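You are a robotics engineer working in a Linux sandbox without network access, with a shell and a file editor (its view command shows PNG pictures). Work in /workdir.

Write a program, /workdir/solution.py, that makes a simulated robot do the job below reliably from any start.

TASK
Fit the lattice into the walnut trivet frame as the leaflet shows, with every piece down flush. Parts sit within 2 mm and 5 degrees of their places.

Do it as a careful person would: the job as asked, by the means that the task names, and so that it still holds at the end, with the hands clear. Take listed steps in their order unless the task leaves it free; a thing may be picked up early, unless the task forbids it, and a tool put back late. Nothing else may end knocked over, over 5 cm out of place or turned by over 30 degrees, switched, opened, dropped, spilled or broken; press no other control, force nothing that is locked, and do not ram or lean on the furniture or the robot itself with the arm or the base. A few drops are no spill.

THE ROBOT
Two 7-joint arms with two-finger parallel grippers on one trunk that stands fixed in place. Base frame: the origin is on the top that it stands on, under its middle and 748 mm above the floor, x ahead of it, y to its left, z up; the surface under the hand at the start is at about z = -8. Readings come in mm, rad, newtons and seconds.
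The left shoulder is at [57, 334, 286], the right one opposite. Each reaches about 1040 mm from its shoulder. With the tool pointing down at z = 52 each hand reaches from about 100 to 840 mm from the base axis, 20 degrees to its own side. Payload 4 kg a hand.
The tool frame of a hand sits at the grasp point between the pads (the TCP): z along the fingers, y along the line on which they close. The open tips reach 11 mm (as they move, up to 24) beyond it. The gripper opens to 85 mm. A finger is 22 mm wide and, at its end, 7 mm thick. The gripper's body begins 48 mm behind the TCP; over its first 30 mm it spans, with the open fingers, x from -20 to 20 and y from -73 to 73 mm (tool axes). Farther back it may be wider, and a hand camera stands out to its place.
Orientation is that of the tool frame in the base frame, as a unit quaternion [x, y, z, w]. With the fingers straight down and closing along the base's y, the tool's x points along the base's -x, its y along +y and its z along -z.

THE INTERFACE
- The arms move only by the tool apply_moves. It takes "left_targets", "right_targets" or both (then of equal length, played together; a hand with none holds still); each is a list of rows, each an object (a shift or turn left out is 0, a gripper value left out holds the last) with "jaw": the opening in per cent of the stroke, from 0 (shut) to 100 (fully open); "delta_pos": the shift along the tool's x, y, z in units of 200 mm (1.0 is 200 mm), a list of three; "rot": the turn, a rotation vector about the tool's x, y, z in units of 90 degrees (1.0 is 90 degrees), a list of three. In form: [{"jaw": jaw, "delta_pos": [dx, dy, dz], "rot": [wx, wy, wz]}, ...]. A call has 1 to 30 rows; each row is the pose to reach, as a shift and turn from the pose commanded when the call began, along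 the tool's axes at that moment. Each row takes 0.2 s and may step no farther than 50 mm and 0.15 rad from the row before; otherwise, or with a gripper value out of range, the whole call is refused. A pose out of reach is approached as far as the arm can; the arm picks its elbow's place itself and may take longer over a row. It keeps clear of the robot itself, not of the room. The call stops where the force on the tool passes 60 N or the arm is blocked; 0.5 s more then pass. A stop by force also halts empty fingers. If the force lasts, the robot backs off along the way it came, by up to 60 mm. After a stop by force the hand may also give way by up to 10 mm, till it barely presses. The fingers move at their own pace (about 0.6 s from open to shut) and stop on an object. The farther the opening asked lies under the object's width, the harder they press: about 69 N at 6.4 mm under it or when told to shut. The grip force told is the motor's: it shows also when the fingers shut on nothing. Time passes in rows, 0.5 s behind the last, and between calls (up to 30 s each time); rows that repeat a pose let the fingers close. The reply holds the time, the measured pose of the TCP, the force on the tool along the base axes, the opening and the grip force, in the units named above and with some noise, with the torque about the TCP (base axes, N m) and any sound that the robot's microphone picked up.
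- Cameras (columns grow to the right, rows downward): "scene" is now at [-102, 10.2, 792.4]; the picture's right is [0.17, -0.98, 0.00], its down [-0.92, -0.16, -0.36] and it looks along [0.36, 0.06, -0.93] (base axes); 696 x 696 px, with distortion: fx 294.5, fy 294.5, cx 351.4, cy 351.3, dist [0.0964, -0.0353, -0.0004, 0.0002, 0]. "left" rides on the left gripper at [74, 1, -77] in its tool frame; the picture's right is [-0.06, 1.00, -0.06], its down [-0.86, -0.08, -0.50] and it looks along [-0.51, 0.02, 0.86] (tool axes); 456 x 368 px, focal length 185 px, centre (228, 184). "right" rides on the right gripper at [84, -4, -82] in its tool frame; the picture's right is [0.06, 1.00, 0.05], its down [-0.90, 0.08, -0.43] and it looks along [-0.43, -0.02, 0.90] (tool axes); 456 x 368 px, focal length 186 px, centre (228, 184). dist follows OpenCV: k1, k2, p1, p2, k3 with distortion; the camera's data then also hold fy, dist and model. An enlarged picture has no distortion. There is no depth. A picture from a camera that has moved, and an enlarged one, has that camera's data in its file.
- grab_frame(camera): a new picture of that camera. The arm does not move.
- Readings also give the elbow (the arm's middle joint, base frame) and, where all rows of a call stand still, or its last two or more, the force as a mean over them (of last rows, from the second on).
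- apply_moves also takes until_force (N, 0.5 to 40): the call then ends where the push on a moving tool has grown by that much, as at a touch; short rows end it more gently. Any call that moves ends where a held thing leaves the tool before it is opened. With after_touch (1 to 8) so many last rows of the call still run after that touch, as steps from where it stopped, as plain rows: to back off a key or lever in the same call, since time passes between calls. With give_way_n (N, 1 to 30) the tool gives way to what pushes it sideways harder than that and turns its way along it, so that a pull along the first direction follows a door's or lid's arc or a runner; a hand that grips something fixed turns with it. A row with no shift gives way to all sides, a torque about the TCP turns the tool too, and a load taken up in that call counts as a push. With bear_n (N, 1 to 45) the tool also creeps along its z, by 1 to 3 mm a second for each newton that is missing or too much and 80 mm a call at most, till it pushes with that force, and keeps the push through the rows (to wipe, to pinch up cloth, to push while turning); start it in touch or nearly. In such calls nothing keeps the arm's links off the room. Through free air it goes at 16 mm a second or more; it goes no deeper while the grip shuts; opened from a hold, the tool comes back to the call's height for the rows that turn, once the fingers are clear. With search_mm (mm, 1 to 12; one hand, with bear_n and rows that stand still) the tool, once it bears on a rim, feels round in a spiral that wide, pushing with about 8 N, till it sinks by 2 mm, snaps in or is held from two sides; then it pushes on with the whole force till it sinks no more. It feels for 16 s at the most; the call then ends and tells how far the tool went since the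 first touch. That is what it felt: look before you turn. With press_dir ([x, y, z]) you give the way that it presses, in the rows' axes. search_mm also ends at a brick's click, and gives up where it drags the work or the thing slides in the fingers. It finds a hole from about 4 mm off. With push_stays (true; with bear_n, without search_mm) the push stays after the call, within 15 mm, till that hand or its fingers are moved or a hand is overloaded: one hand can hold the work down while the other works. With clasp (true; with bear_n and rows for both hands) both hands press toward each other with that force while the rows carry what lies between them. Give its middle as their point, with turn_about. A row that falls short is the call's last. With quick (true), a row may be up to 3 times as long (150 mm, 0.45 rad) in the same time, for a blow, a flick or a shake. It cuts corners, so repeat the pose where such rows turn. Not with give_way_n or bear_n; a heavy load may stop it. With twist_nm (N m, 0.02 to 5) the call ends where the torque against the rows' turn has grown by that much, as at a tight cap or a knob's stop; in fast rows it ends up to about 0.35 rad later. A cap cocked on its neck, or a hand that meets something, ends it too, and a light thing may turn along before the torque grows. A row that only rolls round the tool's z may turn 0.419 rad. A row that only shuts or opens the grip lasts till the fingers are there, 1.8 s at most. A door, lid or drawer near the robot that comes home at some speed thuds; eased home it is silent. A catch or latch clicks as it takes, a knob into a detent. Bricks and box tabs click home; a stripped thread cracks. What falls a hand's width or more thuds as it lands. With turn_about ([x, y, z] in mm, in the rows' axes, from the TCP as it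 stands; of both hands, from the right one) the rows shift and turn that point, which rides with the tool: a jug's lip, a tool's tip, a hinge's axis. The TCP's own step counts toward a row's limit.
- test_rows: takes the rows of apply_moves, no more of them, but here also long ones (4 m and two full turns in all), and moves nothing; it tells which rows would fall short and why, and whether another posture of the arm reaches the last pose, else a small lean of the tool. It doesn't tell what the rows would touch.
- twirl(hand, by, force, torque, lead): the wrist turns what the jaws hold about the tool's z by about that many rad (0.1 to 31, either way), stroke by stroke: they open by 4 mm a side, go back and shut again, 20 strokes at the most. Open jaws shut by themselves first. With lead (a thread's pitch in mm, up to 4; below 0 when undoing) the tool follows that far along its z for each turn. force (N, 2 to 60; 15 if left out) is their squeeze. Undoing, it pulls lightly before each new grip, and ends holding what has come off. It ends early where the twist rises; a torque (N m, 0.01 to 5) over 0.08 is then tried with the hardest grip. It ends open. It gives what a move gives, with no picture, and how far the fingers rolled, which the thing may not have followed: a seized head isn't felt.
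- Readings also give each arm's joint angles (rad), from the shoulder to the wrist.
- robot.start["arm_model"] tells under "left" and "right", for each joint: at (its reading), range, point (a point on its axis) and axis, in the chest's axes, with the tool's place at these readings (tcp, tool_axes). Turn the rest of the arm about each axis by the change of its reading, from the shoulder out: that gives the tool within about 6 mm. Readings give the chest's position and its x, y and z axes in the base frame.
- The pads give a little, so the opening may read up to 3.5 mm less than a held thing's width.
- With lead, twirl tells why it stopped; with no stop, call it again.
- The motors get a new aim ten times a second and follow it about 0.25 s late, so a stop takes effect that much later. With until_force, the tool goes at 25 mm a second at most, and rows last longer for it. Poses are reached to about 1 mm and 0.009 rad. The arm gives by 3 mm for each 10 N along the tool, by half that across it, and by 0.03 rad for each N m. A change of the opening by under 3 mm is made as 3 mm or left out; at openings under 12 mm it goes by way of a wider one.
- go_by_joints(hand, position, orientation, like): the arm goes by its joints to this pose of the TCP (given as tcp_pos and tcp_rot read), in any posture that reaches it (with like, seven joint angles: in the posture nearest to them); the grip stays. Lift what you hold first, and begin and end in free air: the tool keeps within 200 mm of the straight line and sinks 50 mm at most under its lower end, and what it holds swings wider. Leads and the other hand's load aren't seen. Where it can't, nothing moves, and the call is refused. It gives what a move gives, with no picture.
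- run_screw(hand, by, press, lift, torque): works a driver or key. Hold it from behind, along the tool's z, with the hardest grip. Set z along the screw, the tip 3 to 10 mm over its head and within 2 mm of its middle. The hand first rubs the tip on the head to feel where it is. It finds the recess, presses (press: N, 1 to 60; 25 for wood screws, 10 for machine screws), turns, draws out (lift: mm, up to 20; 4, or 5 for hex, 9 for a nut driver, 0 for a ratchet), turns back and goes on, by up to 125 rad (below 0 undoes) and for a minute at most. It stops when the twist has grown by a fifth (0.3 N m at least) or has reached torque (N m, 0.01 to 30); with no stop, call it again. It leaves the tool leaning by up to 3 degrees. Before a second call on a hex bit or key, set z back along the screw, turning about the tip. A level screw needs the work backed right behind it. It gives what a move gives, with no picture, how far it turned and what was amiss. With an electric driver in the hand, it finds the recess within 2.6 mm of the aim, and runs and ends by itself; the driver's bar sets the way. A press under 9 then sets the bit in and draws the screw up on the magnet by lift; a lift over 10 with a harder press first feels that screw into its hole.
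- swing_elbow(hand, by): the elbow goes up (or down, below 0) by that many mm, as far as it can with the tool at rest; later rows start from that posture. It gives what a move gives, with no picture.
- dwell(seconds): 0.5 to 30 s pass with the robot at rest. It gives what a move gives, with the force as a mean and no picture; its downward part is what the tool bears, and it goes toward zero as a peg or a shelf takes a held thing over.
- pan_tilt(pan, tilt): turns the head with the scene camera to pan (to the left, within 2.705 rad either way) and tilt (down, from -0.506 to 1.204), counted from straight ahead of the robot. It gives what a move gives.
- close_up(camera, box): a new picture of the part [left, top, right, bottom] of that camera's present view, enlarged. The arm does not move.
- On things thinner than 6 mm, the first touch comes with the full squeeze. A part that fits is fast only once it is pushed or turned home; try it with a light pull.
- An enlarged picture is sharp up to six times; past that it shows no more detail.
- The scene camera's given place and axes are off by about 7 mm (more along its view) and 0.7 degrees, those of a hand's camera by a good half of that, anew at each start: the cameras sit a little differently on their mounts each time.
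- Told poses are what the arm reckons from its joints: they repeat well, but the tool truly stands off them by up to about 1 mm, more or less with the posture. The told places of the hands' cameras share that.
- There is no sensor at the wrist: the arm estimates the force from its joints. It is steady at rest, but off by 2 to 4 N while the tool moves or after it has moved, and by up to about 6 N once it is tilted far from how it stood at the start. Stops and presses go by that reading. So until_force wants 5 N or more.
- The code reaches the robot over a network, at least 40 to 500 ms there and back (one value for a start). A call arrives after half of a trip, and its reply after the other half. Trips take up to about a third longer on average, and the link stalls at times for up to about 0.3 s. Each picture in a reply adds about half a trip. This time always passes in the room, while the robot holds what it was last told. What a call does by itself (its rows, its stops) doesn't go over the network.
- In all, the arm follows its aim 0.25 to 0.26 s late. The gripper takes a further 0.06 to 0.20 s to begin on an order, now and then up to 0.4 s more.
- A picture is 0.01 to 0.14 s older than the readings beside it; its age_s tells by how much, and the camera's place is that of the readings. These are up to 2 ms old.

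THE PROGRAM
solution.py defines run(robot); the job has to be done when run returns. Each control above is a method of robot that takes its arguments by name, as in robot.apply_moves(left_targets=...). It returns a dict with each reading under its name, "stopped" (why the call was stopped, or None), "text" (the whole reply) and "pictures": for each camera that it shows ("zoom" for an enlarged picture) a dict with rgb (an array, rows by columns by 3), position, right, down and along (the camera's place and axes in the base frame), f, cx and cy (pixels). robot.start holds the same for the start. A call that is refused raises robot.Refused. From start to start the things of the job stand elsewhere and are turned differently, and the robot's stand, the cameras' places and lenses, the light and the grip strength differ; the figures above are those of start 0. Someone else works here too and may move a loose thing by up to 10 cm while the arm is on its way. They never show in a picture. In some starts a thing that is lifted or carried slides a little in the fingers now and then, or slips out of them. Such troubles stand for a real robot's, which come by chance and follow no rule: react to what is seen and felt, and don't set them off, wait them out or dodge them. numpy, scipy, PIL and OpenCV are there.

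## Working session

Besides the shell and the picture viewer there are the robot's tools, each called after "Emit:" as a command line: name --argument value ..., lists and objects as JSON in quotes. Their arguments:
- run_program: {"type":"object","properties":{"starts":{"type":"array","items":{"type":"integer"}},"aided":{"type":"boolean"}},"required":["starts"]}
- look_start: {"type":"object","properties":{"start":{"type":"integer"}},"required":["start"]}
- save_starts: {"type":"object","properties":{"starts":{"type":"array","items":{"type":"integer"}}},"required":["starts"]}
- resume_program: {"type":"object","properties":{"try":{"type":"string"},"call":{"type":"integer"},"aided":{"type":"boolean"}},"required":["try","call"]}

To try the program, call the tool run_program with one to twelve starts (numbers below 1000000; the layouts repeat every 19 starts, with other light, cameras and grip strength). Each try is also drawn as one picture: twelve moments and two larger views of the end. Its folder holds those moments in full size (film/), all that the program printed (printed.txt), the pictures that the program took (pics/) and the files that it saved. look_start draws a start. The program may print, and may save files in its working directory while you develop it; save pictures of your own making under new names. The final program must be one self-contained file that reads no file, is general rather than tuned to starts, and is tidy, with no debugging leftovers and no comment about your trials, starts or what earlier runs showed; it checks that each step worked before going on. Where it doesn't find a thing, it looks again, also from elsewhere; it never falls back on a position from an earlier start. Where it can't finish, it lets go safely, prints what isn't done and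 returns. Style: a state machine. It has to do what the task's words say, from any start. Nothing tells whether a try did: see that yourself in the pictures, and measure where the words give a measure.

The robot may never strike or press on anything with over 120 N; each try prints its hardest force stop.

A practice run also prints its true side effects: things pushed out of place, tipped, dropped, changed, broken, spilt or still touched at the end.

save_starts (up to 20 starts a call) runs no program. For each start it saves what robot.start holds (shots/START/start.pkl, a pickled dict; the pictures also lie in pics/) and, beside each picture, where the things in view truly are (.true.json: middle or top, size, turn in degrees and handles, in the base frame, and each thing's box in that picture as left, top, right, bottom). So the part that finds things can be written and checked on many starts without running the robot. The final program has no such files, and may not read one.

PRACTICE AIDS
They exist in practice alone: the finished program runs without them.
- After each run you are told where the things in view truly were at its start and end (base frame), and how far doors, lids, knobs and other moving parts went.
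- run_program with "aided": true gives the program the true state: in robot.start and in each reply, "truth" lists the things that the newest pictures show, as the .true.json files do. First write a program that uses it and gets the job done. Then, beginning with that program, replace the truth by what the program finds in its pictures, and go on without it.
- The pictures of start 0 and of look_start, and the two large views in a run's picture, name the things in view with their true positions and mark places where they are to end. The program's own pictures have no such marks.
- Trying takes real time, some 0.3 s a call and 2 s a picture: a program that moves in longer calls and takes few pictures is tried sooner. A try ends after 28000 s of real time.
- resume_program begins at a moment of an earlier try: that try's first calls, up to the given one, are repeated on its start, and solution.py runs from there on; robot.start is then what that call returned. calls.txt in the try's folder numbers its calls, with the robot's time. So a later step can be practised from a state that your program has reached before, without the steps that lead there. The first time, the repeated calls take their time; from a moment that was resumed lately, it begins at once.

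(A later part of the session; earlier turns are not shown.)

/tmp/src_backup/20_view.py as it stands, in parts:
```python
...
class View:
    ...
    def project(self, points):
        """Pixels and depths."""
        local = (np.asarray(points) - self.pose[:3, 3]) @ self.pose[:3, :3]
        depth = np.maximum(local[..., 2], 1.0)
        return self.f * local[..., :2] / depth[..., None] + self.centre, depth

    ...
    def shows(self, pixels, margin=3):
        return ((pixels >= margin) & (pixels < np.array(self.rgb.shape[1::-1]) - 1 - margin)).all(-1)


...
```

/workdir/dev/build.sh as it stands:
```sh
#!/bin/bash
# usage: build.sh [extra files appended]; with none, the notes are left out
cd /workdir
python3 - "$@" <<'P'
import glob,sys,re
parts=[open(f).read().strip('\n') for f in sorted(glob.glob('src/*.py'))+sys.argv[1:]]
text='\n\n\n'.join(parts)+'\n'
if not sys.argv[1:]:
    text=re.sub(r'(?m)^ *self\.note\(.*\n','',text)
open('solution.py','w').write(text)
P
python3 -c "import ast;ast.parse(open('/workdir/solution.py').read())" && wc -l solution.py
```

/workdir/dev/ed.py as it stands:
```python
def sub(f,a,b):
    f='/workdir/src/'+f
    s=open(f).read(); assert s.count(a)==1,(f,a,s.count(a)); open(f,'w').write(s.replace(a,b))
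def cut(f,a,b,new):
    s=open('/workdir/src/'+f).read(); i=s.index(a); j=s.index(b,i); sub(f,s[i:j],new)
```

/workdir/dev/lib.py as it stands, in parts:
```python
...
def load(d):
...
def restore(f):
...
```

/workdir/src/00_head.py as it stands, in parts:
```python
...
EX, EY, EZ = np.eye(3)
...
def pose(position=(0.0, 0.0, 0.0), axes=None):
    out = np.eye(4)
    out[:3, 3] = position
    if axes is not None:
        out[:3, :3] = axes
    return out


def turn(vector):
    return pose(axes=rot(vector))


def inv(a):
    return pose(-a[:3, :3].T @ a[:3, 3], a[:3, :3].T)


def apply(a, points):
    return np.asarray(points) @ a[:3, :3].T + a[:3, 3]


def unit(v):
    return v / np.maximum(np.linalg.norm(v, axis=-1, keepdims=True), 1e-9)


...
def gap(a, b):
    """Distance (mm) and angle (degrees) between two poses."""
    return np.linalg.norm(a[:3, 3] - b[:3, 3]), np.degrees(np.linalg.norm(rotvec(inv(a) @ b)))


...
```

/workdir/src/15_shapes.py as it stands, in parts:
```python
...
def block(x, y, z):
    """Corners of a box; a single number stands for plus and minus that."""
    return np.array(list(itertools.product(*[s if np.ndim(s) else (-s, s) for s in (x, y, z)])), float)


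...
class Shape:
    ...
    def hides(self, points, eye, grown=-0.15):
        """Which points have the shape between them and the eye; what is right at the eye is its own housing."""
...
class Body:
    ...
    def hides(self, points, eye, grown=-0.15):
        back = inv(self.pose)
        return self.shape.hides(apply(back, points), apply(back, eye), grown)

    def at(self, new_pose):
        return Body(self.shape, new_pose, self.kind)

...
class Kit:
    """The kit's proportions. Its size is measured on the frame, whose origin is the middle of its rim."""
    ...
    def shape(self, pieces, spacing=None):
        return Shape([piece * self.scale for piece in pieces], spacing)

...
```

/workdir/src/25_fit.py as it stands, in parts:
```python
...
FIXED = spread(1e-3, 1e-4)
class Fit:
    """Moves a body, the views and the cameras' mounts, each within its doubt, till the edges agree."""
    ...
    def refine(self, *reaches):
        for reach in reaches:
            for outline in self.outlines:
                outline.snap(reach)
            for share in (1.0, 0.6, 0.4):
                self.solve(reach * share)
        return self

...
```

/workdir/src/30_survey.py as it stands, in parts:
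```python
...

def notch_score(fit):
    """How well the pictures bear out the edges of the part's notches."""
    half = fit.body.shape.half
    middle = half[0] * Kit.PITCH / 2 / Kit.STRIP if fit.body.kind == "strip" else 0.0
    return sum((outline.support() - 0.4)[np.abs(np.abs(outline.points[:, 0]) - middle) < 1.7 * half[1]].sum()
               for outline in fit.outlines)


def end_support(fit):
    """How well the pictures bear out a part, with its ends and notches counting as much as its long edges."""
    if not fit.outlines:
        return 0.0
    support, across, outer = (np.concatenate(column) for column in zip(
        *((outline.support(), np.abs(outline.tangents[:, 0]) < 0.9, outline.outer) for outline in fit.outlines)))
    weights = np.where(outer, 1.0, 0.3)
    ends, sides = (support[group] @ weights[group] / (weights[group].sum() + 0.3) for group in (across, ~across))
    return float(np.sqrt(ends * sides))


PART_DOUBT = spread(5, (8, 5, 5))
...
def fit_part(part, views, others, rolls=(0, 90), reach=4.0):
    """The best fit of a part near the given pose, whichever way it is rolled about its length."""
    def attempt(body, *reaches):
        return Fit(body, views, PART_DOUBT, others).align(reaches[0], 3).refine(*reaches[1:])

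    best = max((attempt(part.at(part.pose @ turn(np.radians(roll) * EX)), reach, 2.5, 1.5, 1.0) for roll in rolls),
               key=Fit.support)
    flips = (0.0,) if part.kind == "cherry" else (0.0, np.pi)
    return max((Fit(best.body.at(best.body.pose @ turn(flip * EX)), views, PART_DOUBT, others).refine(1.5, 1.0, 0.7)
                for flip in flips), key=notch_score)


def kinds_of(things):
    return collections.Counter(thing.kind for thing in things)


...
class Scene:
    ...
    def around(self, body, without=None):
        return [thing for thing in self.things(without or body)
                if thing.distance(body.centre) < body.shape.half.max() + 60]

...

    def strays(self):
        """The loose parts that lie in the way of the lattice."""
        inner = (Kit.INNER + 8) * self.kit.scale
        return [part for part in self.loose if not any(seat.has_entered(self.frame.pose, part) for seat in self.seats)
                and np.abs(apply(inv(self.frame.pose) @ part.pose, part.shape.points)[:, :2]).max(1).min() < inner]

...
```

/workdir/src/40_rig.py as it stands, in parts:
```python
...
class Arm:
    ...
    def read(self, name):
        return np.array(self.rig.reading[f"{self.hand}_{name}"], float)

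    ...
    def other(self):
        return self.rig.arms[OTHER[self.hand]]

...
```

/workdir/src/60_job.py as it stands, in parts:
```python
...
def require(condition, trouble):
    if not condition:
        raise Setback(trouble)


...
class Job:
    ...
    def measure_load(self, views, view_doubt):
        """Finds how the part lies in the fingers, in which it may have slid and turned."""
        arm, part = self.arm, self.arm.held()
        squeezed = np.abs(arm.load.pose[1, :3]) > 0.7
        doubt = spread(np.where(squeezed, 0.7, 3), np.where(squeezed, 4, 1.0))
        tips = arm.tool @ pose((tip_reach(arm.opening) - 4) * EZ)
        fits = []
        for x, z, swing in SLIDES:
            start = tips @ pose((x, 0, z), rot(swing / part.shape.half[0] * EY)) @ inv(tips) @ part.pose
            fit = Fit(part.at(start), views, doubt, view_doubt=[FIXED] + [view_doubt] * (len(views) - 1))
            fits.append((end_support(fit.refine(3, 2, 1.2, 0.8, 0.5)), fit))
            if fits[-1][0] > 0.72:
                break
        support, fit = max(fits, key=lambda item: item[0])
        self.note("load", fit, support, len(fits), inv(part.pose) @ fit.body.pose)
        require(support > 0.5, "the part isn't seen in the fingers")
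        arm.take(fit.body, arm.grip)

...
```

```bash
cd /workdir && cat > /tmp/a.py <<'P'
import pickle,numpy as np
np.set_printoptions(precision=2,suppress=True,linewidth=170)
R=[r for r in pickle.load(open('/tmp/notch.pkl','rb')) if r['sup']>0.55]
def contrast(col):
    c=np.log(col+12); a,b=c[:4].mean(0),c[-4:].mean(0)
    mid=c[6:-6]
    d=np.maximum(mid-np.maximum(a,b),0)+np.maximum(np.minimum(a,b)-mid,0)
    return np.linalg.norm(d,axis=1).max()
for kind in('strip','red'):
  for face in(0,1):
    for side in(1,-1):
        v=np.array([contrast(s[5]) for r in R if r['kind']==kind for s in r['s'] if s[1]==side and abs(s[2])==face and s[3]>0.25])
        print(kind,'face',face,'side',side,len(v),np.percentile(v,[1,5,10,25,50,75,90,95,99]))
def new(r,tau=.13):
    return sum(s[1]*np.clip(np.log(contrast(s[5])/tau+1e-3),-1,1)*min(s[3]/s[4],1.5) for s in r['s'])
for tag in('survey','pre','load'):
    Q=[r for r in R if r['tag']==tag]; o=np.array([r['old'] for r in Q]); n=np.array([new(r) for r in Q])
    print(tag,len(Q),'old',np.percentile(o,[0,1,5,25,50]),'new',np.percentile(n,[0,1,5,25,50]))
    for i in np.argsort(n)[:9]: print('   ',Q[i]['f'][14:],Q[i]['kind'],Q[i]['at'],'old %.1f new %.1f'%(o[i],n[i]),len(Q[i]['s']))
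P
python3 /tmp/a.py
```

```text
strip face 0 side 1 1228 [0.12 0.3  0.45 0.71 1.03 1.33 1.61 1.83 2.39]
strip face 0 side -1 1412 [0.   0.   0.   0.   0.01 0.02 0.04 0.06 0.71]
strip face 1 side 1 1458 [0.04 0.23 0.32 0.59 1.05 1.75 2.17 2.36 2.78]
strip face 1 side -1 1445 [0.   0.   0.   0.01 0.02 0.05 0.07 0.09 0.15]
red face 0 side 1 261 [0.44 0.62 0.71 0.9  1.26 1.64 2.17 2.56 3.37]
red face 0 side -1 313 [0.   0.   0.   0.02 0.03 0.06 0.18 0.29 0.4 ]
red face 1 side 1 282 [0.42 0.51 0.57 0.82 1.13 1.45 1.91 2.24 2.74]
red face 1 side -1 291 [0.   0.   0.01 0.02 0.05 0.1  0.14 0.17 0.21]
survey 275 old [ 8.13 13.17 15.31 20.89 29.67] new [ 1.43  1.75  4.02  6.05 10.42]
    025_start32/n004_survey.pkl red [ 79. -32.   2.] old 11.5 new 1.4 3
    025_start51/n004_survey.pkl red [ 80. -32.   2.] old 14.3 new 1.6 3
    025_start51/n058_survey.pkl red [ 80. -32.   3.] old 8.1 new 1.6 3
    025_start70/n004_survey.pkl red [ 81. -33.   0.] old 14.3 new 1.8 3
    024_start13/n004_survey.pkl red [ 80. -32.   2.] old 14.5 new 1.9 3
    017_start41/n021_survey.pkl red [ 353. -128.   11.] old 18.3 new 2.2 4
    017_start380001/n022_survey.pkl red [ 394. -356.   16.] old 17.8 new 3.4 7
    017_start380001/n049_survey.pkl red [ 394. -356.   16.] old 16.6 new 3.5 7
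    017_start380001/n001_survey.pkl red [ 394. -356.   15.] old 14.1 new 3.5 7
pre 209 old [-1.6   1.16  4.16 10.02 15.76] new [-5.72  1.5   1.5   4.41  6.15]
    025_start29/n033_pre.pkl strip [ 691. -123.   -0.] old 0.5 new -5.7 4
    025_start29/n017_pre.pkl strip [ 691. -124.    0.] old 2.0 new -5.7 4
    017_start190000/n052_pre.pkl red [ 237. -139.   10.] old 7.1 new 1.5 1
    017_start380001/n066_pre.pkl red [ 192. -127.    6.] old 8.0 new 1.5 1
    024_start10/n050_pre.pkl red [ 196. -197.    0.] old 5.4 new 1.5 1
    019_start76004/n047_pre.pkl red [ 203. -168.    4.] old 6.4 new 1.5 1
    017_start42/n066_pre.pkl red [ 203. -168.    4.] old 4.4 new 1.5 1
    019_start76000/n047_pre.pkl red [ 237. -139.    9.] old 6.0 new 1.5 1
    025_start66/n074_pre.pkl red [ 106. -189.   16.] old 4.8 new 1.5 1
load 468 old [-21.08  -9.9    1.3    6.2   16.32] new [-11.21  -9.04  -0.98   1.5    7.68]
    025_start29/n063_load.pkl strip [547.  30.  73.] old -11.7 new -11.2 8
    025_start29/n035_load.pkl strip [ 691. -123.   62.] old -21.1 new -11.0 10
    025_start29/n049_load.pkl strip [548.  30.  73.] old -12.3 new -9.8 7
    025_start29/n037_load.pkl strip [547.  34.  51.] old -11.5 new -9.6 7
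    025_start29/n051_load.pkl strip [546.  34.  51.] old -10.9 new -9.4 7
    025_start29/n065_load.pkl strip [546.  34.  52.] old -9.4 new -8.9 7
    024_start17/n063_load.pkl red [825. 105.  78.] old 1.9 new -2.3 2
    025_start36/n063_load.pkl red [825. 106.  77.] old 3.9 new -2.1 2
    025_start55/n063_load.pkl red [826. 105.  77.] old 6.7 new -1.9 2
```

```bash
cd /workdir && cat > /tmp/e.py <<'P'
exec(open('/workdir/dev/ed.py').read())
cut('30_survey.py','def notch_score(fit):','def end_support','''def notch_evidence(fit):
    """Above zero where the pictures show the part's notches on the side that the fit has them, else below."""
    part, total = fit.body, 0.0
    length, thick, height = part.shape.half
    middles = np.array({"strip": (1, -1), "red": (0,), "cherry": ()}[part.kind]) * length * Kit.PITCH / 2 / Kit.STRIP
    for view, middle, side, flank in itertools.product(fit.views, middles, (1, -1), (0, 1, -1)):
        across = ((flank * thick,), side * height * np.r_[0.4, 0.55, 0.7]) if flank else ((-1, 0, 1), (side * height,))
        points, eye = apply(part.pose, block(middle + np.linspace(-9, 9, 25), *across)), view.pose[:3, 3]
        facing = unit(eye - part.centre) @ part.pose[:3, :3] @ (flank * EY if flank else side * EZ)
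        pixels, depth = view.project(points)
        if facing > 0.1 and view.shows(pixels).all() \\
                and not any(other.hides(points, eye).any() for other in (*fit.others, *view.blockers)):
            line = np.log(cv2.remap(view.rgb, np.float32(pixels).reshape(-1, 3, 2), None, cv2.INTER_LINEAR).mean(1) + 12)
            wood, inner = np.sort([line[:4].mean(0), line[-4:].mean(0)], axis=0), line[6:-6]
            contrast = np.linalg.norm(inner - inner.clip(*wood), axis=1).max()
            total += side * np.interp(contrast, (0.07, 0.22, 0.55), (-1, 0, 1)) * min(facing * view.f / depth[0], 1.5)
    return total


''')
cut('30_survey.py','''    flips = (0.0,) if part.kind == "cherry" else (0.0, np.pi)
    return max((Fit(best''','def kinds_of','''    over = turn(np.pi * (notch_evidence(best) < 0) * EX)
    return Fit(part.at(best.body.pose @ over), views, PART_DOUBT, others).refine(1.5, 1.0, 0.7)


''')
cut('30_survey.py','''        flips = (0.0,) if part.kind == "cherry" else (0.0, np.pi)
        return max((Fit(part.at(fit''','    def strays','''        over = turn(np.pi * (notch_evidence(fit) < -1) * EX)
        return Fit(part.at(fit.body.pose @ over), fit.views, doubt, fit.others, FIXED).refine(1, 0.6)

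''')
sub('60_job.py','''        self.note("load", fit, support, len(fits), inv(part.pose) @ fit.body.pose)
        require(support > 0.5, "the part isn't seen in the fingers")
''','''        self.note("load", fit, support, len(fits), notch_evidence(fit), inv(part.pose) @ fit.body.pose)
        require(support > 0.5, "the part isn't seen in the fingers")
        require(notch_evidence(fit) > -4, "the part's notches are on its other side")
''')
P
python3 /tmp/e.py; cat > dev/notch.py <<'P'
exec(open('/workdir/dev/lib.py').read())
from multiprocessing import Pool
def one(f):
    cv2.setNumThreads(1); res=[]
    job,D=restore(f); sc=job.scene; tag=f.split('_')[-1][:-4]
    if tag=='survey':
        n=int(os.path.basename(f)[1:4]); g=os.path.dirname(f)+'/n%03d_scene.pkl'%(n+1)
        if not os.path.exists(g): return []
        sc=restore(g)[0].scene; items=[(p,sc.around(p)) for p in sc.loose if p.kind!='cherry']
    else:
        if D['kind']=='cherry': return []
        p=Body(sc.kit.parts[D['kind']],D['end'],D['kind'])
        items=[(p,[t for t in sc.around(p) if gap(t.pose,p.pose)[0]>8] if tag=='pre' else [])]
    for p,others in items:
        a=Fit(p,D['VF'],FIXED,others,FIXED)
        if end_support(a)<.55: continue
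        b=Fit(p.at(p.pose@turn(np.pi*EX)),D['VF'],PART_DOUBT,others).refine(2.5,1.5,1.0) if tag!='load' else None
        res.append((tag,notch_evidence(a),-notch_evidence(b) if b else 99,f[14:],p.kind))
    return res
if __name__=='__main__':
    F=[f for r in sys.argv[1:] for t in ('pre','load','survey') for f in sorted(glob.glob(f'/workdir/runs/{r}_*/n*_{t}.pkl')) if 'start74/' not in f]
    R=[x for r in Pool(2).imap(one,F,8) for x in r]
    for tag in('survey','pre','load'):
        Q=sorted((r for r in R if r[0]==tag),key=lambda r:min(r[1:3])); print(tag,len(Q))
        for r in Q[:4+6*(tag=='load')+2*(tag=='pre')]: print('   %.1f %.1f %s %s'%r[1:])
P
time python3 dev/notch.py 017 019 020 024 025
```

```text
survey 275
   1.6 1.6 025_start32/n004_survey.pkl red
   1.8 1.8 025_start70/n004_survey.pkl red
   1.8 1.8 025_start51/n004_survey.pkl red
   1.8 1.9 025_start51/n058_survey.pkl red
pre 209
   -5.5 -5.4 025_start29/n033_pre.pkl strip
   -5.3 -5.3 025_start29/n017_pre.pkl strip
   1.5 1.5 017_start190000/n052_pre.pkl red
   1.5 1.5 017_start380001/n066_pre.pkl red
   1.5 1.5 017_start42/n066_pre.pkl red
   1.5 1.5 019_start76000/n047_pre.pkl red
load 468
   -11.0 99.0 025_start29/n063_load.pkl strip
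   -10.2 99.0 025_start29/n035_load.pkl strip
   -9.8 99.0 025_start29/n049_load.pkl strip
   -9.7 99.0 025_start29/n037_load.pkl strip
   -9.6 99.0 025_start29/n051_load.pkl strip
   -9.5 99.0 025_start29/n065_load.pkl strip
   -1.7 99.0 024_start17/n063_load.pkl red
   -1.5 99.0 019_start76004/n062_load.pkl red
   -1.2 99.0 025_start29/n120_load.pkl red
   -1.1 99.0 025_start32/n067_load.pkl red
real	2m15.250s
user	4m24.924s
sys	0m2.239s
```

```bash
cd /workdir && for s in 66 48 67 51 36; do echo == $s; grep -B7 -A5 "slipped out" runs/025_start$s/o.txt | grep -E "^  ->|go_by|apply_m|parts|!!" | cut -c1-210; done; for s in 47 67; do echo == $s; grep -B2 -A1 "down False" runs/025_start$s/o.txt | cut -c1-110; done; grep seated runs/025_start47/o.txt | sort -k4 -n | head -2
```

```text
== 66
     go_by_joints ['stopped (left hand): the held thing left the tool; the commanded pose is now the measured one']
  !! Setback('the part slipped out of the fingers') 
  parts c[ 147 -152   17] c[268 277   7] c[167 113   7] r[315 -29   0] c[ 82 150   7] r[ 105 -188   17]
== 48
     go_by_joints ['stopped (left hand): the held thing left the tool; the commanded pose is now the measured one']
  !! Setback('the part slipped out of the fingers') 
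  parts c[131  -8  -6]
== 67
     go_by_joints ['stopped (left hand): the held thing left the tool; the commanded pose is now the measured one']
  !! Setback('the part slipped out of the fingers') 
  parts s[792  28   9] s[ 691 -124    0] c[348 -73   0] s[794 -22   9] s[722 113  16] c[454 192   1] c[ 280 -113    0] c[124  -9   1] r[223 -15  10] r[ 195 -198    1]
== 51
     go_by_joints ['heard: thud', 'stopped (left hand): the held thing left the tool; the commanded pose is now the measured one']
  !! Setback('the part slipped out of the fingers') 
  parts c[ 384 -116    2] c[363 188   2] r[ 80 -32   3] c[285 203   2] c[ 200 -230    2] r[357 119  -4]
  -> far left corner brace right [285. 203.   2.] cost 0.1 off 0 lean -0 w 6 open 20
     apply_moves ['stopped in row 5 (right hand): the held thing left the tool; the commanded pose is now the measured one']
  !! Setback('the part slipped out of the fingers') 
  parts c[ 384 -116    2] c[ 200 -230    2] c[344 224  -4] c[291 190  -4]
== 36
  -> far right corner brace left [ 630. -154.    6.] cost 0.5 off 0 lean -15 w 6 open 20
     apply_moves ['stopped in row 5 (left hand): the held thing left the tool; the commanded pose is now the measured one']
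  !! Setback('the part slipped out of the fingers') 
  parts c[636  31   6] c[ 632 -154    6] c[634 171   0]
== 47
  024 frame [0.79 0.79 0.67] <-0.1 -0.1 0.4|-0.0 -0.0 0.1> F [-1.  1. -0.] w 6.5
  025 load 0.84 1 <-0.0 -0.0 -0.5|-0.4 -0.0 0.1> F [-1.  1. -0.] w 6.5
  026 down False <-0.0 -0.0 -0.5|0.0 0.0 0.0> <0.4 -0.2 -11.8|0.1 0.2 0.2> F [ 1.  1. -1.] w 6.5
  027 down False <-0.0 -0.0 -0.5|0.0 0.0 0.0> <1.5 -0.1 -11.8|-0.1 0.7 0.3> F [ 1.  0. -2.] w 6.5
  028 down False <-0.0 -0.0 -0.5|0.0 0.0 0.0> <-0.6 -0.3 -3.5|0.2 -0.6 0.2> F [2. 2. 5.] w 6.5
PRESS t=283
== 67
  036 frame [0.88 0.77] <-0.7 -0.5 -0.1|-0.0 0.0 0.0> F [ 0.  1. -0.] w 6.0
  037 load 0.82 1 <-0.5 -0.1 0.1|0.2 0.3 0.1> F [ 0.  1. -0.] w 6.0
  038 down False <0.1 0.0 -0.5|0.0 0.0 0.0> <4.4 0.1 -17.1|0.1 0.0 0.1> F [ 0. -1. -2.] w 6.0
  039 down False <0.1 0.0 -0.5|0.0 0.0 0.0> <5.7 -0.0 -17.3|0.1 0.0 0.1> F [ 0.  0. -2.] w 6.0
  040 down False <0.1 0.0 -0.5|0.0 0.0 0.0> <3.4 0.1 -17.2|0.1 -0.3 0.1> F [-0. -1. -1.] w 6.0
  041 down True <0.1 0.0 -0.5|0.0 0.0 0.0> <0.6 0.7 -0.5|0.2 0.1 0.1> F [ 0. -0.  1.] w 6.0
  087 seated 0.89 -0.90 <-0.1 0.6 0.1|-0.1 -0.0 0.0> F [-2.  1. -0.] w 12.7
  107 seated 0.71 -0.40 <0.2 -0.0 -0.0|0.0 -0.0 0.1> F [ 1.  1. -2.] w 12.7
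```

```bash
cd /workdir && dev/build.sh && python3 dev/lint.py; dev/build.sh dev/trace.py
```

```text
2072 solution.py
def once __lt__
def once __bool__
def once stand_back
def once calibrate
def once survey
def once choose
def once inspect
def once hand_over
def once insert
def once recover
def once finish
set()
{'_'}
[889]
['# A light thing looks a little wider on a dark ground; such widening must not count as nearness.']
2159 solution.py
```

Emit:
run_program --starts '[74,29,114,115,116,117,118,119,120,121,122,125]'

```text
start 74: the program ran to its end; ended at 838 s after 685 calls; force stops 0; side effects: none; picture: runs/026_start74/film.png
truly, at the start (base frame, mm): long lattice strip middle [272.0, -200.0, 13.0], turned -29.0 degrees; long lattice strip middle [233.0, -106.0, 15.0], turned -178.0 degrees; long lattice strip middle [231.0, -57.0, 15.0], turned -178.0 degrees; long lattice strip middle [229.0, -8.0, 15.0], turned -178.0 degrees; cherry corner brace middle [636.0, 170.0, 0.0], turned 91.0 degrees; cherry corner brace middle [636.0, 30.0, 6.0], turned -93.0 degrees; cherry corner brace middle [630.0, -154.0, 6.0], turned -175.0 degrees; cherry corner brace middle [667.0, 213.0, 6.0], turned -109.0 degrees; red notched brace middle [748.0, 197.0, 6.0], turned 98.0 degrees; red notched brace middle [825.0, 105.0, 15.0], turned -170.0 degrees; trivet leaflet middle [463.0, 366.0, 127.0], turned 0.0 degrees; walnut trivet frame middle [494.0, 66.0, 21.0], turned 4.0 degrees; strip holder middle [232.0, -82.0, 5.0], turned 2.0 degrees
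truly, at the end (base frame, mm): 
The far lower strip is in.
The near lower strip is in.
The left upper strip is in.
The right upper strip is in.
The lower red brace is in.
The upper red brace is in.
The far left corner brace is in.
The far right corner brace is in.
The near left corner brace is in.
The near right corner brace is in.
Done: every piece is in and down flush.

start 29: the program ran to its end; ended at 630 s after 635 calls; force stops 0; side effects: none; picture: runs/026_start29/film.png
truly, at the start (base frame, mm): long lattice strip middle [766.0, 181.0, 0.0], turned -5.0 degrees; long lattice strip middle [690.0, -123.0, 0.0], turned -8.0 degrees; long lattice strip middle [791.0, 28.0, 9.0], turned 2.0 degrees; long lattice strip middle [793.0, -22.0, 9.0], turned 2.0 degrees; cherry corner brace middle [280.0, -112.0, 0.0], turned -105.0 degrees; cherry corner brace middle [349.0, -73.0, 0.0], turned 94.0 degrees; cherry corner brace middle [454.0, 191.0, 0.0], turned -155.0 degrees; cherry corner brace middle [124.0, -9.0, 0.0], turned -47.0 degrees; red notched brace middle [196.0, -198.0, 0.0], turned -65.0 degrees; red notched brace middle [223.0, -15.0, 9.0], turned 3.0 degrees; trivet leaflet middle [464.0, -294.0, 123.0], turned -174.0 degrees; walnut trivet frame middle [515.0, 30.0, 15.0], turned -174.0 degrees; brace holder middle [272.0, 42.0, -1.0], turned -177.0 degrees
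truly, at the end (base frame, mm): 
The far lower strip is in.
The near lower strip is in.
The left upper strip is in.
The right upper strip is in.
The lower red brace is in.
The upper red brace is in.
The far left corner brace is in.
The far right corner brace is in.
The near left corner brace is in.
The near right corner brace is in.
Done: every piece is in and down flush.

start 114: the program ran to its end; ended at 590 s after 631 calls; force stops 0; side effects: none; picture: runs/026_start114/film.png
truly, at the start (base frame, mm): long lattice strip middle [498.0, 164.0, 1.0], turned 94.0 degrees; long lattice strip middle [448.0, 364.0, 1.0], turned 110.0 degrees; long lattice strip middle [276.0, 293.0, 10.0], turned 99.0 degrees; long lattice strip middle [326.0, 301.0, 10.0], turned 99.0 degrees; cherry corner brace middle [212.0, -36.0, 1.0], turned 137.0 degrees; cherry corner brace middle [421.0, -142.0, 1.0], turned -3.0 degrees; cherry corner brace middle [231.0, -223.0, 1.0], turned -54.0 degrees; cherry corner brace middle [537.0, -317.0, 1.0], turned -175.0 degrees; red notched brace middle [237.0, -139.0, 10.0], turned -178.0 degrees; red notched brace middle [452.0, -323.0, 10.0], turned 102.0 degrees; brace holder middle [388.0, -284.0, 0.0], turned -78.0 degrees; trivet leaflet middle [642.0, 6.0, 119.0], turned -81.0 degrees; walnut trivet frame middle [369.0, -5.0, 16.0], turned -83.0 degrees; strip holder middle [251.0, 289.0, 0.0], turned -81.0 degrees
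truly, at the end (base frame, mm): long lattice strip middle [338.0, -9.0, 18.0], turned 97.0 degrees; long lattice strip middle [400.0, -2.0, 18.0], turned 96.0 degrees; long lattice strip middle [373.0, -36.0, 18.0], turned 6.0 degrees; long lattice strip middle [366.0, 26.0, 18.0], turned 7.0 degrees; cherry corner brace middle [424.0, 64.0, 18.0], turned -38.0 degrees; cherry corner brace middle [314.0, -74.0, 18.0], turned -39.0 degrees; cherry corner brace middle [437.0, -60.0, 18.0], turned 52.0 degrees; cherry corner brace middle [300.0, 49.0, 18.0], turned -128.0 degrees; red notched brace middle [370.0, -5.0, 18.0], turned -39.0 degrees; red notched brace middle [370.0, -5.0, 18.0], turned 52.0 degrees
The far lower strip is in.
The near lower strip is in.
The left upper strip is in.
The right upper strip is in.
The lower red brace is in.
The upper red brace is in.
The far left corner brace is in.
The far right corner brace is in.
The near left corner brace is in.
The near right corner brace is in.
Done: every piece is in and down flush.

start 115: the program ran to its end; ended at 607 s after 643 calls; force stops 0; side effects: none; picture: runs/026_start115/film.png
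truly, at the start (base frame, mm): long lattice strip middle [179.0, 26.0, 6.0], turned -73.0 degrees; long lattice strip middle [505.0, 283.0, 6.0], turned 79.0 degrees; long lattice strip middle [339.0, 316.0, 15.0], turned 110.0 degrees; long lattice strip middle [390.0, 335.0, 15.0], turned 110.0 degrees; cherry corner brace middle [192.0, -357.0, 6.0], turned -144.0 degrees; cherry corner brace middle [451.0, -219.0, 11.0], turned -138.0 degrees; cherry corner brace middle [120.0, -126.0, 6.0], turned 116.0 degrees; cherry corner brace middle [500.0, -355.0, 6.0], turned -170.0 degrees; red notched brace middle [192.0, -127.0, 6.0], turned -89.0 degrees; red notched brace middle [395.0, -356.0, 15.0], turned 88.0 degrees; trivet leaflet middle [664.0, 21.0, 136.0], turned -87.0 degrees; walnut trivet frame middle [358.0, -15.0, 21.0], turned -88.0 degrees; brace holder middle [338.0, -298.0, 4.0], turned -92.0 degrees; strip holder middle [314.0, 307.0, 4.0], turned -70.0 degrees
truly, at the end (base frame, mm): 
The far lower strip is in.
The near lower strip is in.
The left upper strip is in.
The right upper strip is in.
The lower red brace is in.
The upper red brace is in.
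The far left corner brace is in.
The far right corner brace is in.
The near left corner brace is in.
The near right corner brace is in.
Done: every piece is in and down flush.

start 116: the program ran to its end; ended at 614 s after 621 calls; force stops 0; side effects: none; picture: runs/026_start116/film.png
truly, at the start (base frame, mm): long lattice strip middle [202.0, 387.0, 5.0], turned 33.0 degrees; long lattice strip middle [57.0, 155.0, 0.0], turned -108.0 degrees; long lattice strip middle [354.0, 324.0, 8.0], turned 81.0 degrees; long lattice strip middle [401.0, 317.0, 8.0], turned 81.0 degrees; cherry corner brace middle [126.0, 211.0, 0.0], turned -100.0 degrees; cherry corner brace middle [101.0, -195.0, 0.0], turned -119.0 degrees; cherry corner brace middle [339.0, -129.0, 5.0], turned 28.0 degrees; cherry corner brace middle [115.0, -21.0, 0.0], turned -12.0 degrees; red notched brace middle [342.0, -62.0, 0.0], turned 170.0 degrees; red notched brace middle [299.0, -242.0, 8.0], turned 91.0 degrees; trivet leaflet middle [534.0, -25.0, 114.0], turned -103.0 degrees; walnut trivet frame middle [277.0, 92.0, 13.0], turned -93.0 degrees; brace holder middle [247.0, -194.0, -2.0], turned -89.0 degrees; strip holder middle [331.0, 328.0, -2.0], turned -99.0 degrees
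truly, at the end (base frame, mm): 
The far lower strip is in.
The near lower strip is in.
The left upper strip is in.
The right upper strip is in.
The lower red brace is in.
The upper red brace is in.
The far left corner brace is in.
The far right corner brace is in.
The near left corner brace is in.
The near right corner brace is in.
Done: every piece is in and down flush.

start 117: the program ran to its end; ended at 376 s after 324 calls; force stops 0; side effects: none; picture: runs/026_start117/film.png
truly, at the start (base frame, mm): long lattice strip middle [471.0, 367.0, 2.0], turned 106.0 degrees; long lattice strip middle [190.0, 156.0, -4.0], turned 81.0 degrees; long lattice strip middle [344.0, 340.0, 12.0], turned 93.0 degrees; long lattice strip middle [395.0, 343.0, 12.0], turned 93.0 degrees; cherry corner brace middle [239.0, -62.0, 15.0], turned -165.0 degrees; cherry corner brace middle [492.0, -114.0, 2.0], turned -138.0 degrees; cherry corner brace middle [115.0, -170.0, 2.0], turned 86.0 degrees; cherry corner brace middle [236.0, -161.0, 2.0], turned 159.0 degrees; red notched brace middle [353.0, -128.0, 12.0], turned -165.0 degrees; red notched brace middle [436.0, -226.0, 12.0], turned 101.0 degrees; walnut trivet frame middle [354.0, 65.0, 17.0], turned -87.0 degrees; strip holder middle [318.0, 339.0, 1.0], turned -87.0 degrees; brace holder middle [371.0, -185.0, 1.0], turned -79.0 degrees; trivet leaflet middle [644.0, 86.0, 128.0], turned -89.0 degrees
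truly, at the end (base frame, mm): long lattice strip middle [471.0, 367.0, 2.0], turned 106.0 degrees; long lattice strip middle [190.0, 156.0, -4.0], turned 81.0 degrees; long lattice strip middle [344.0, 340.0, 12.0], turned 93.0 degrees; long lattice strip middle [395.0, 343.0, 12.0], turned 93.0 degrees; cherry corner brace middle [239.0, -62.0, 15.0], turned -165.0 degrees; cherry corner brace middle [492.0, -114.0, 2.0], turned -138.0 degrees; cherry corner brace middle [115.0, -170.0, 2.0], turned 86.0 degrees; cherry corner brace middle [236.0, -161.0, 2.0], turned 159.0 degrees; red notched brace middle [353.0, -128.0, 12.0], turned -165.0 degrees; red notched brace middle [436.0, -226.0, 12.0], turned 101.0 degrees; strip holder middle [318.0, 339.0, 1.0], turned -87.0 degrees
CALIBRATE: the cameras don't agree on the frame
CALIBRATE: the cameras don't agree on the frame
CALIBRATE: the cameras don't agree on the frame
CALIBRATE: the cameras don't agree on the frame
Not done: far lower strip, near lower strip, left upper strip, right upper strip, lower red brace, upper red brace, far left corner brace, far right corner brace, near left corner brace, near right corner brace.

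start 118: the program ran to its end; ended at 609 s after 613 calls; force stops 0; side effects: none; picture: runs/026_start118/film.png
truly, at the start (base frame, mm): long lattice strip middle [215.0, 147.0, 3.0], turned -95.0 degrees; long lattice strip middle [333.0, 167.0, 12.0], turned 91.0 degrees; long lattice strip middle [382.0, 168.0, 12.0], turned 91.0 degrees; long lattice strip middle [430.0, 169.0, 12.0], turned 91.0 degrees; cherry corner brace middle [174.0, -363.0, 3.0], turned -100.0 degrees; cherry corner brace middle [499.0, -161.0, 15.0], turned 83.0 degrees; cherry corner brace middle [396.0, -249.0, 3.0], turned 153.0 degrees; cherry corner brace middle [270.0, -419.0, 3.0], turned 107.0 degrees; red notched brace middle [203.0, -168.0, 3.0], turned 39.0 degrees; red notched brace middle [463.0, -457.0, 12.0], turned 98.0 degrees; walnut trivet frame middle [374.0, -83.0, 17.0], turned -86.0 degrees; strip holder middle [358.0, 167.0, 2.0], turned -89.0 degrees; trivet leaflet middle [653.0, 16.0, 131.0], turned -77.0 degrees; brace holder middle [404.0, -414.0, 2.0], turned -82.0 degrees
truly, at the end (base frame, mm): long lattice strip middle [344.0, -84.0, 20.0], turned -86.0 degrees; long lattice strip middle [405.0, -80.0, 20.0], turned 94.0 degrees; long lattice strip middle [373.0, -52.0, 20.0], turned 4.0 degrees; long lattice strip middle [377.0, -112.0, 20.0], turned 4.0 degrees; cherry corner brace middle [318.0, -146.0, 20.0], turned -41.0 degrees; cherry corner brace middle [311.0, -26.0, 20.0], turned 49.0 degrees; cherry corner brace middle [431.0, -18.0, 20.0], turned 139.0 degrees; cherry corner brace middle [439.0, -139.0, 20.0], turned -131.0 degrees; red notched brace middle [375.0, -82.0, 20.0], turned 139.0 degrees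; red notched brace middle [375.0, -82.0, 20.0], turned 49.0 degrees; brace holder middle [404.0, -414.0, 2.0], turned -82.0 degrees
The far lower strip is in.
The near lower strip is in.
The left upper strip is in.
The right upper strip is in.
The lower red brace is in.
The upper red brace is in.
The far left corner brace is in.
The far right corner brace is in.
The near left corner brace is in.
The near right corner brace is in.
Done: every piece is in and down flush.

start 119: the program ran to its end; ended at 1002 s after 688 calls; force stops 0; side effects: none; picture: runs/026_start119/film.png
truly, at the start (base frame, mm): long lattice strip middle [119.0, 148.0, 4.0], turned -20.0 degrees; long lattice strip middle [543.0, 173.0, 4.0], turned 103.0 degrees; long lattice strip middle [270.0, 274.0, 14.0], turned 99.0 degrees; long lattice strip middle [321.0, 282.0, 14.0], turned 99.0 degrees; cherry corner brace middle [248.0, -355.0, 13.0], turned -162.0 degrees; cherry corner brace middle [226.0, -57.0, 4.0], turned -70.0 degrees; cherry corner brace middle [329.0, -433.0, -2.0], turned -163.0 degrees; cherry corner brace middle [175.0, -127.0, -2.0], turned 96.0 degrees; red notched brace middle [513.0, -341.0, 4.0], turned -38.0 degrees; red notched brace middle [392.0, -350.0, 14.0], turned 90.0 degrees; trivet leaflet middle [677.0, -152.0, 125.0], turned -92.0 degrees; walnut trivet frame middle [375.0, -24.0, 19.0], turned -90.0 degrees; brace holder middle [335.0, -296.0, 3.0], turned -90.0 degrees
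truly, at the end (base frame, mm): long lattice strip middle [344.0, -23.0, 22.0], turned -90.0 degrees; long lattice strip middle [407.0, -23.0, 22.0], turned 90.0 degrees; long lattice strip middle [376.0, 9.0, 22.0], turned 0.0 degrees; long lattice strip middle [376.0, -55.0, 22.0], turned 0.0 degrees; cherry corner brace middle [439.0, 41.0, 22.0], turned 135.0 degrees; cherry corner brace middle [439.0, -88.0, 22.0], turned -135.0 degrees; cherry corner brace middle [311.0, -87.0, 22.0], turned -45.0 degrees; cherry corner brace middle [312.0, 41.0, 22.0], turned -135.0 degrees; red notched brace middle [376.0, -23.0, 22.0], turned -45.0 degrees; red notched brace middle [376.0, -23.0, 22.0], turned -135.0 degrees
The far lower strip is in.
The near lower strip is in.
The left upper strip is in.
The right upper strip is in.
The lower red brace is in.
The upper red brace is in.
The far left corner brace is in.
The far right corner brace is in.
The near left corner brace is in.
The near right corner brace is in.
Done: every piece is in and down flush.

start 120: the program ran to its end; ended at 1105 s after 890 calls; force stops 0; side effects: none; picture: runs/026_start120/film.png
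truly, at the start (base frame, mm): long lattice strip middle [245.0, 377.0, 14.0], turned 169.0 degrees; long lattice strip middle [335.0, 549.0, 15.0], turned -167.0 degrees; long lattice strip middle [481.0, 410.0, 19.0], turned 62.0 degrees; long lattice strip middle [529.0, 385.0, 19.0], turned 62.0 degrees; cherry corner brace middle [217.0, 40.0, 2.0], turned 93.0 degrees; cherry corner brace middle [364.0, -298.0, 2.0], turned -173.0 degrees; cherry corner brace middle [528.0, -137.0, 2.0], turned 147.0 degrees; cherry corner brace middle [192.0, -108.0, 9.0], turned 46.0 degrees; red notched brace middle [544.0, 129.0, 2.0], turned -110.0 degrees; red notched brace middle [425.0, -181.0, 19.0], turned 86.0 degrees; brace holder middle [369.0, -122.0, 8.0], turned -94.0 degrees; walnut trivet frame middle [382.0, 131.0, 25.0], turned -94.0 degrees; strip holder middle [458.0, 423.0, 8.0], turned -118.0 degrees; trivet leaflet middle [696.0, 148.0, 132.0], turned -93.0 degrees
truly, at the end (base frame, mm): 
The far lower strip is in.
The near lower strip is in.
The left upper strip is in.
The right upper strip is in.
The lower red brace is in.
The upper red brace is in.
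The far left corner brace is in.
HAND_OVER: the part slipped out of the fingers
The far right corner brace is in.
The near left corner brace is in.
The near right corner brace is in.
Done: every piece is in and down flush.

start 121: the program ran to its end; ended at 705 s after 675 calls; force stops 0; side effects: none; picture: runs/026_start121/film.png
truly, at the start (base frame, mm): long lattice strip middle [-1.0, 515.0, 3.0], turned -65.0 degrees; long lattice strip middle [401.0, 628.0, -4.0], turned 91.0 degrees; long lattice strip middle [300.0, 558.0, 12.0], turned 95.0 degrees; long lattice strip middle [352.0, 563.0, 12.0], turned 95.0 degrees; cherry corner brace middle [146.0, 43.0, 3.0], turned 128.0 degrees; cherry corner brace middle [501.0, -160.0, 3.0], turned -105.0 degrees; cherry corner brace middle [186.0, -45.0, 3.0], turned 67.0 degrees; cherry corner brace middle [63.0, -128.0, 3.0], turned 47.0 degrees; red notched brace middle [427.0, -105.0, 3.0], turned 97.0 degrees; red notched brace middle [357.0, -65.0, 12.0], turned 98.0 degrees; brace holder middle [292.0, -19.0, 1.0], turned -82.0 degrees; strip holder middle [273.0, 556.0, 1.0], turned -85.0 degrees; walnut trivet frame middle [286.0, 243.0, 18.0], turned -85.0 degrees; trivet leaflet middle [563.0, 304.0, 120.0], turned -90.0 degrees
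truly, at the end (base frame, mm): long lattice strip middle [319.0, 247.0, 21.0], turned 95.0 degrees; long lattice strip middle [254.0, 241.0, 21.0], turned 95.0 degrees; long lattice strip middle [283.0, 276.0, 21.0], turned 5.0 degrees; long lattice strip middle [289.0, 212.0, 21.0], turned -175.0 degrees; cherry corner brace middle [216.0, 303.0, 21.0], turned 50.0 degrees; cherry corner brace middle [346.0, 315.0, 21.0], turned -40.0 degrees; cherry corner brace middle [357.0, 184.0, 21.0], turned 50.0 degrees; cherry corner brace middle [227.0, 174.0, 21.0], turned 140.0 degrees; red notched brace middle [286.0, 244.0, 21.0], turned 140.0 degrees; red notched brace middle [286.0, 244.0, 21.0], turned 50.0 degrees; strip holder middle [273.0, 556.0, 1.0], turned -85.0 degrees; trivet leaflet middle [563.0, 304.0, 120.0], turned -90.0 degrees
The far lower strip is in.
HAND_OVER: the left arm has no clear way
The near lower strip is in.
The left upper strip is in.
The right upper strip is in.
The lower red brace is in.
The upper red brace is in.
The far left corner brace is in.
The far right corner brace is in.
The near left corner brace is in.
The near right corner brace is in.
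Done: every piece is in and down flush.

start 122: the program ran to its end; ended at 814 s after 668 calls; force stops 0; side effects: none; picture: runs/026_start122/film.png
truly, at the start (base frame, mm): long lattice strip middle [199.0, 254.0, 2.0], turned 130.0 degrees; long lattice strip middle [228.0, 164.0, 2.0], turned 176.0 degrees; long lattice strip middle [342.0, -198.0, 10.0], turned 85.0 degrees; long lattice strip middle [388.0, -202.0, 10.0], turned 85.0 degrees; cherry corner brace middle [431.0, -197.0, -4.0], turned 102.0 degrees; cherry corner brace middle [293.0, -367.0, 2.0], turned 140.0 degrees; cherry corner brace middle [496.0, -96.0, -4.0], turned 93.0 degrees; cherry corner brace middle [154.0, -230.0, 2.0], turned -93.0 degrees; red notched brace middle [496.0, -198.0, 2.0], turned 161.0 degrees; red notched brace middle [343.0, 350.0, 10.0], turned -93.0 degrees; walnut trivet frame middle [369.0, 18.0, 15.0], turned -95.0 degrees; strip holder middle [318.0, -197.0, 0.0], turned -95.0 degrees; brace holder middle [392.0, 299.0, 0.0], turned 87.0 degrees; trivet leaflet middle [676.0, -27.0, 126.0], turned -95.0 degrees
truly, at the end (base frame, mm): long lattice strip middle [341.0, 20.0, 18.0], turned 85.0 degrees; long lattice strip middle [398.0, 16.0, 18.0], turned 85.0 degrees; long lattice strip middle [367.0, -11.0, 18.0], turned 175.0 degrees; long lattice strip middle [372.0, 47.0, 18.0], turned 175.0 degrees; cherry corner brace middle [307.0, -35.0, 18.0], turned -50.0 degrees; cherry corner brace middle [432.0, 70.0, 18.0], turned 130.0 degrees; cherry corner brace middle [317.0, 81.0, 18.0], turned 40.0 degrees; cherry corner brace middle [421.0, -45.0, 18.0], turned -140.0 degrees; red notched brace middle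 [369.0, 18.0, 18.0], turned 130.0 degrees; red notched brace middle [370.0, 18.0, 18.0], turned 40.0 degrees
The far lower strip is in.
The near lower strip is in.
The left upper strip is in.
The right upper strip is in.
The lower red brace is in.
The upper red brace is in.
The far left corner brace is in.
The far right corner brace is in.
The near left corner brace is in.
The near right corner brace is in.
Done: every piece is in and down flush.

start 125: the program ran to its end; ended at 952 s after 656 calls; force stops 0; side effects: none; picture: runs/026_start125/film.png
truly, at the start (base frame, mm): long lattice strip middle [243.0, 368.0, 14.0], turned -34.0 degrees; long lattice strip middle [364.0, 322.0, 17.0], turned 97.0 degrees; long lattice strip middle [417.0, 328.0, 17.0], turned 97.0 degrees; long lattice strip middle [470.0, 334.0, 17.0], turned 97.0 degrees; cherry corner brace middle [286.0, -433.0, 8.0], turned 107.0 degrees; cherry corner brace middle [296.0, -298.0, 17.0], turned 24.0 degrees; cherry corner brace middle [310.0, -161.0, 18.0], turned -78.0 degrees; cherry corner brace middle [574.0, -294.0, 8.0], turned -119.0 degrees; red notched brace middle [561.0, -216.0, 8.0], turned 28.0 degrees; red notched brace middle [425.0, -320.0, 17.0], turned -75.0 degrees; walnut trivet frame middle [347.0, 7.0, 23.0], turned -84.0 degrees; trivet leaflet middle [651.0, 47.0, 122.0], turned -81.0 degrees; brace holder middle [354.0, -282.0, 6.0], turned -75.0 degrees; strip holder middle [391.0, 325.0, 6.0], turned -83.0 degrees
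truly, at the end (base frame, mm): long lattice strip middle [314.0, 4.0, 26.0], turned -84.0 degrees; long lattice strip middle [380.0, 11.0, 26.0], turned 96.0 degrees; long lattice strip middle [344.0, 40.0, 26.0], turned -174.0 degrees; long lattice strip middle [350.0, -25.0, 26.0], turned -175.0 degrees; cherry corner brace middle [275.0, 67.0, 26.0], turned -129.0 degrees; cherry corner brace middle [419.0, -51.0, 26.0], turned 51.0 degrees; cherry corner brace middle [288.0, -64.0, 26.0], turned -40.0 degrees; cherry corner brace middle [407.0, 80.0, 26.0], turned -39.0 degrees; red notched brace middle [347.0, 8.0, 26.0], turned 141.0 degrees; red notched brace middle [348.0, 8.0, 26.0], turned -129.0 degrees; brace holder middle [354.0, -282.0, 6.0], turned -75.0 degrees
The far lower strip is in.
The near lower strip is in.
The left upper strip is in.
The right upper strip is in.
The lower red brace is in.
The upper red brace is in.
The far left corner brace is in.
The far right corner brace is in.
The near left corner brace is in.
The near right corner brace is in.
Done: every piece is in and down flush.
```

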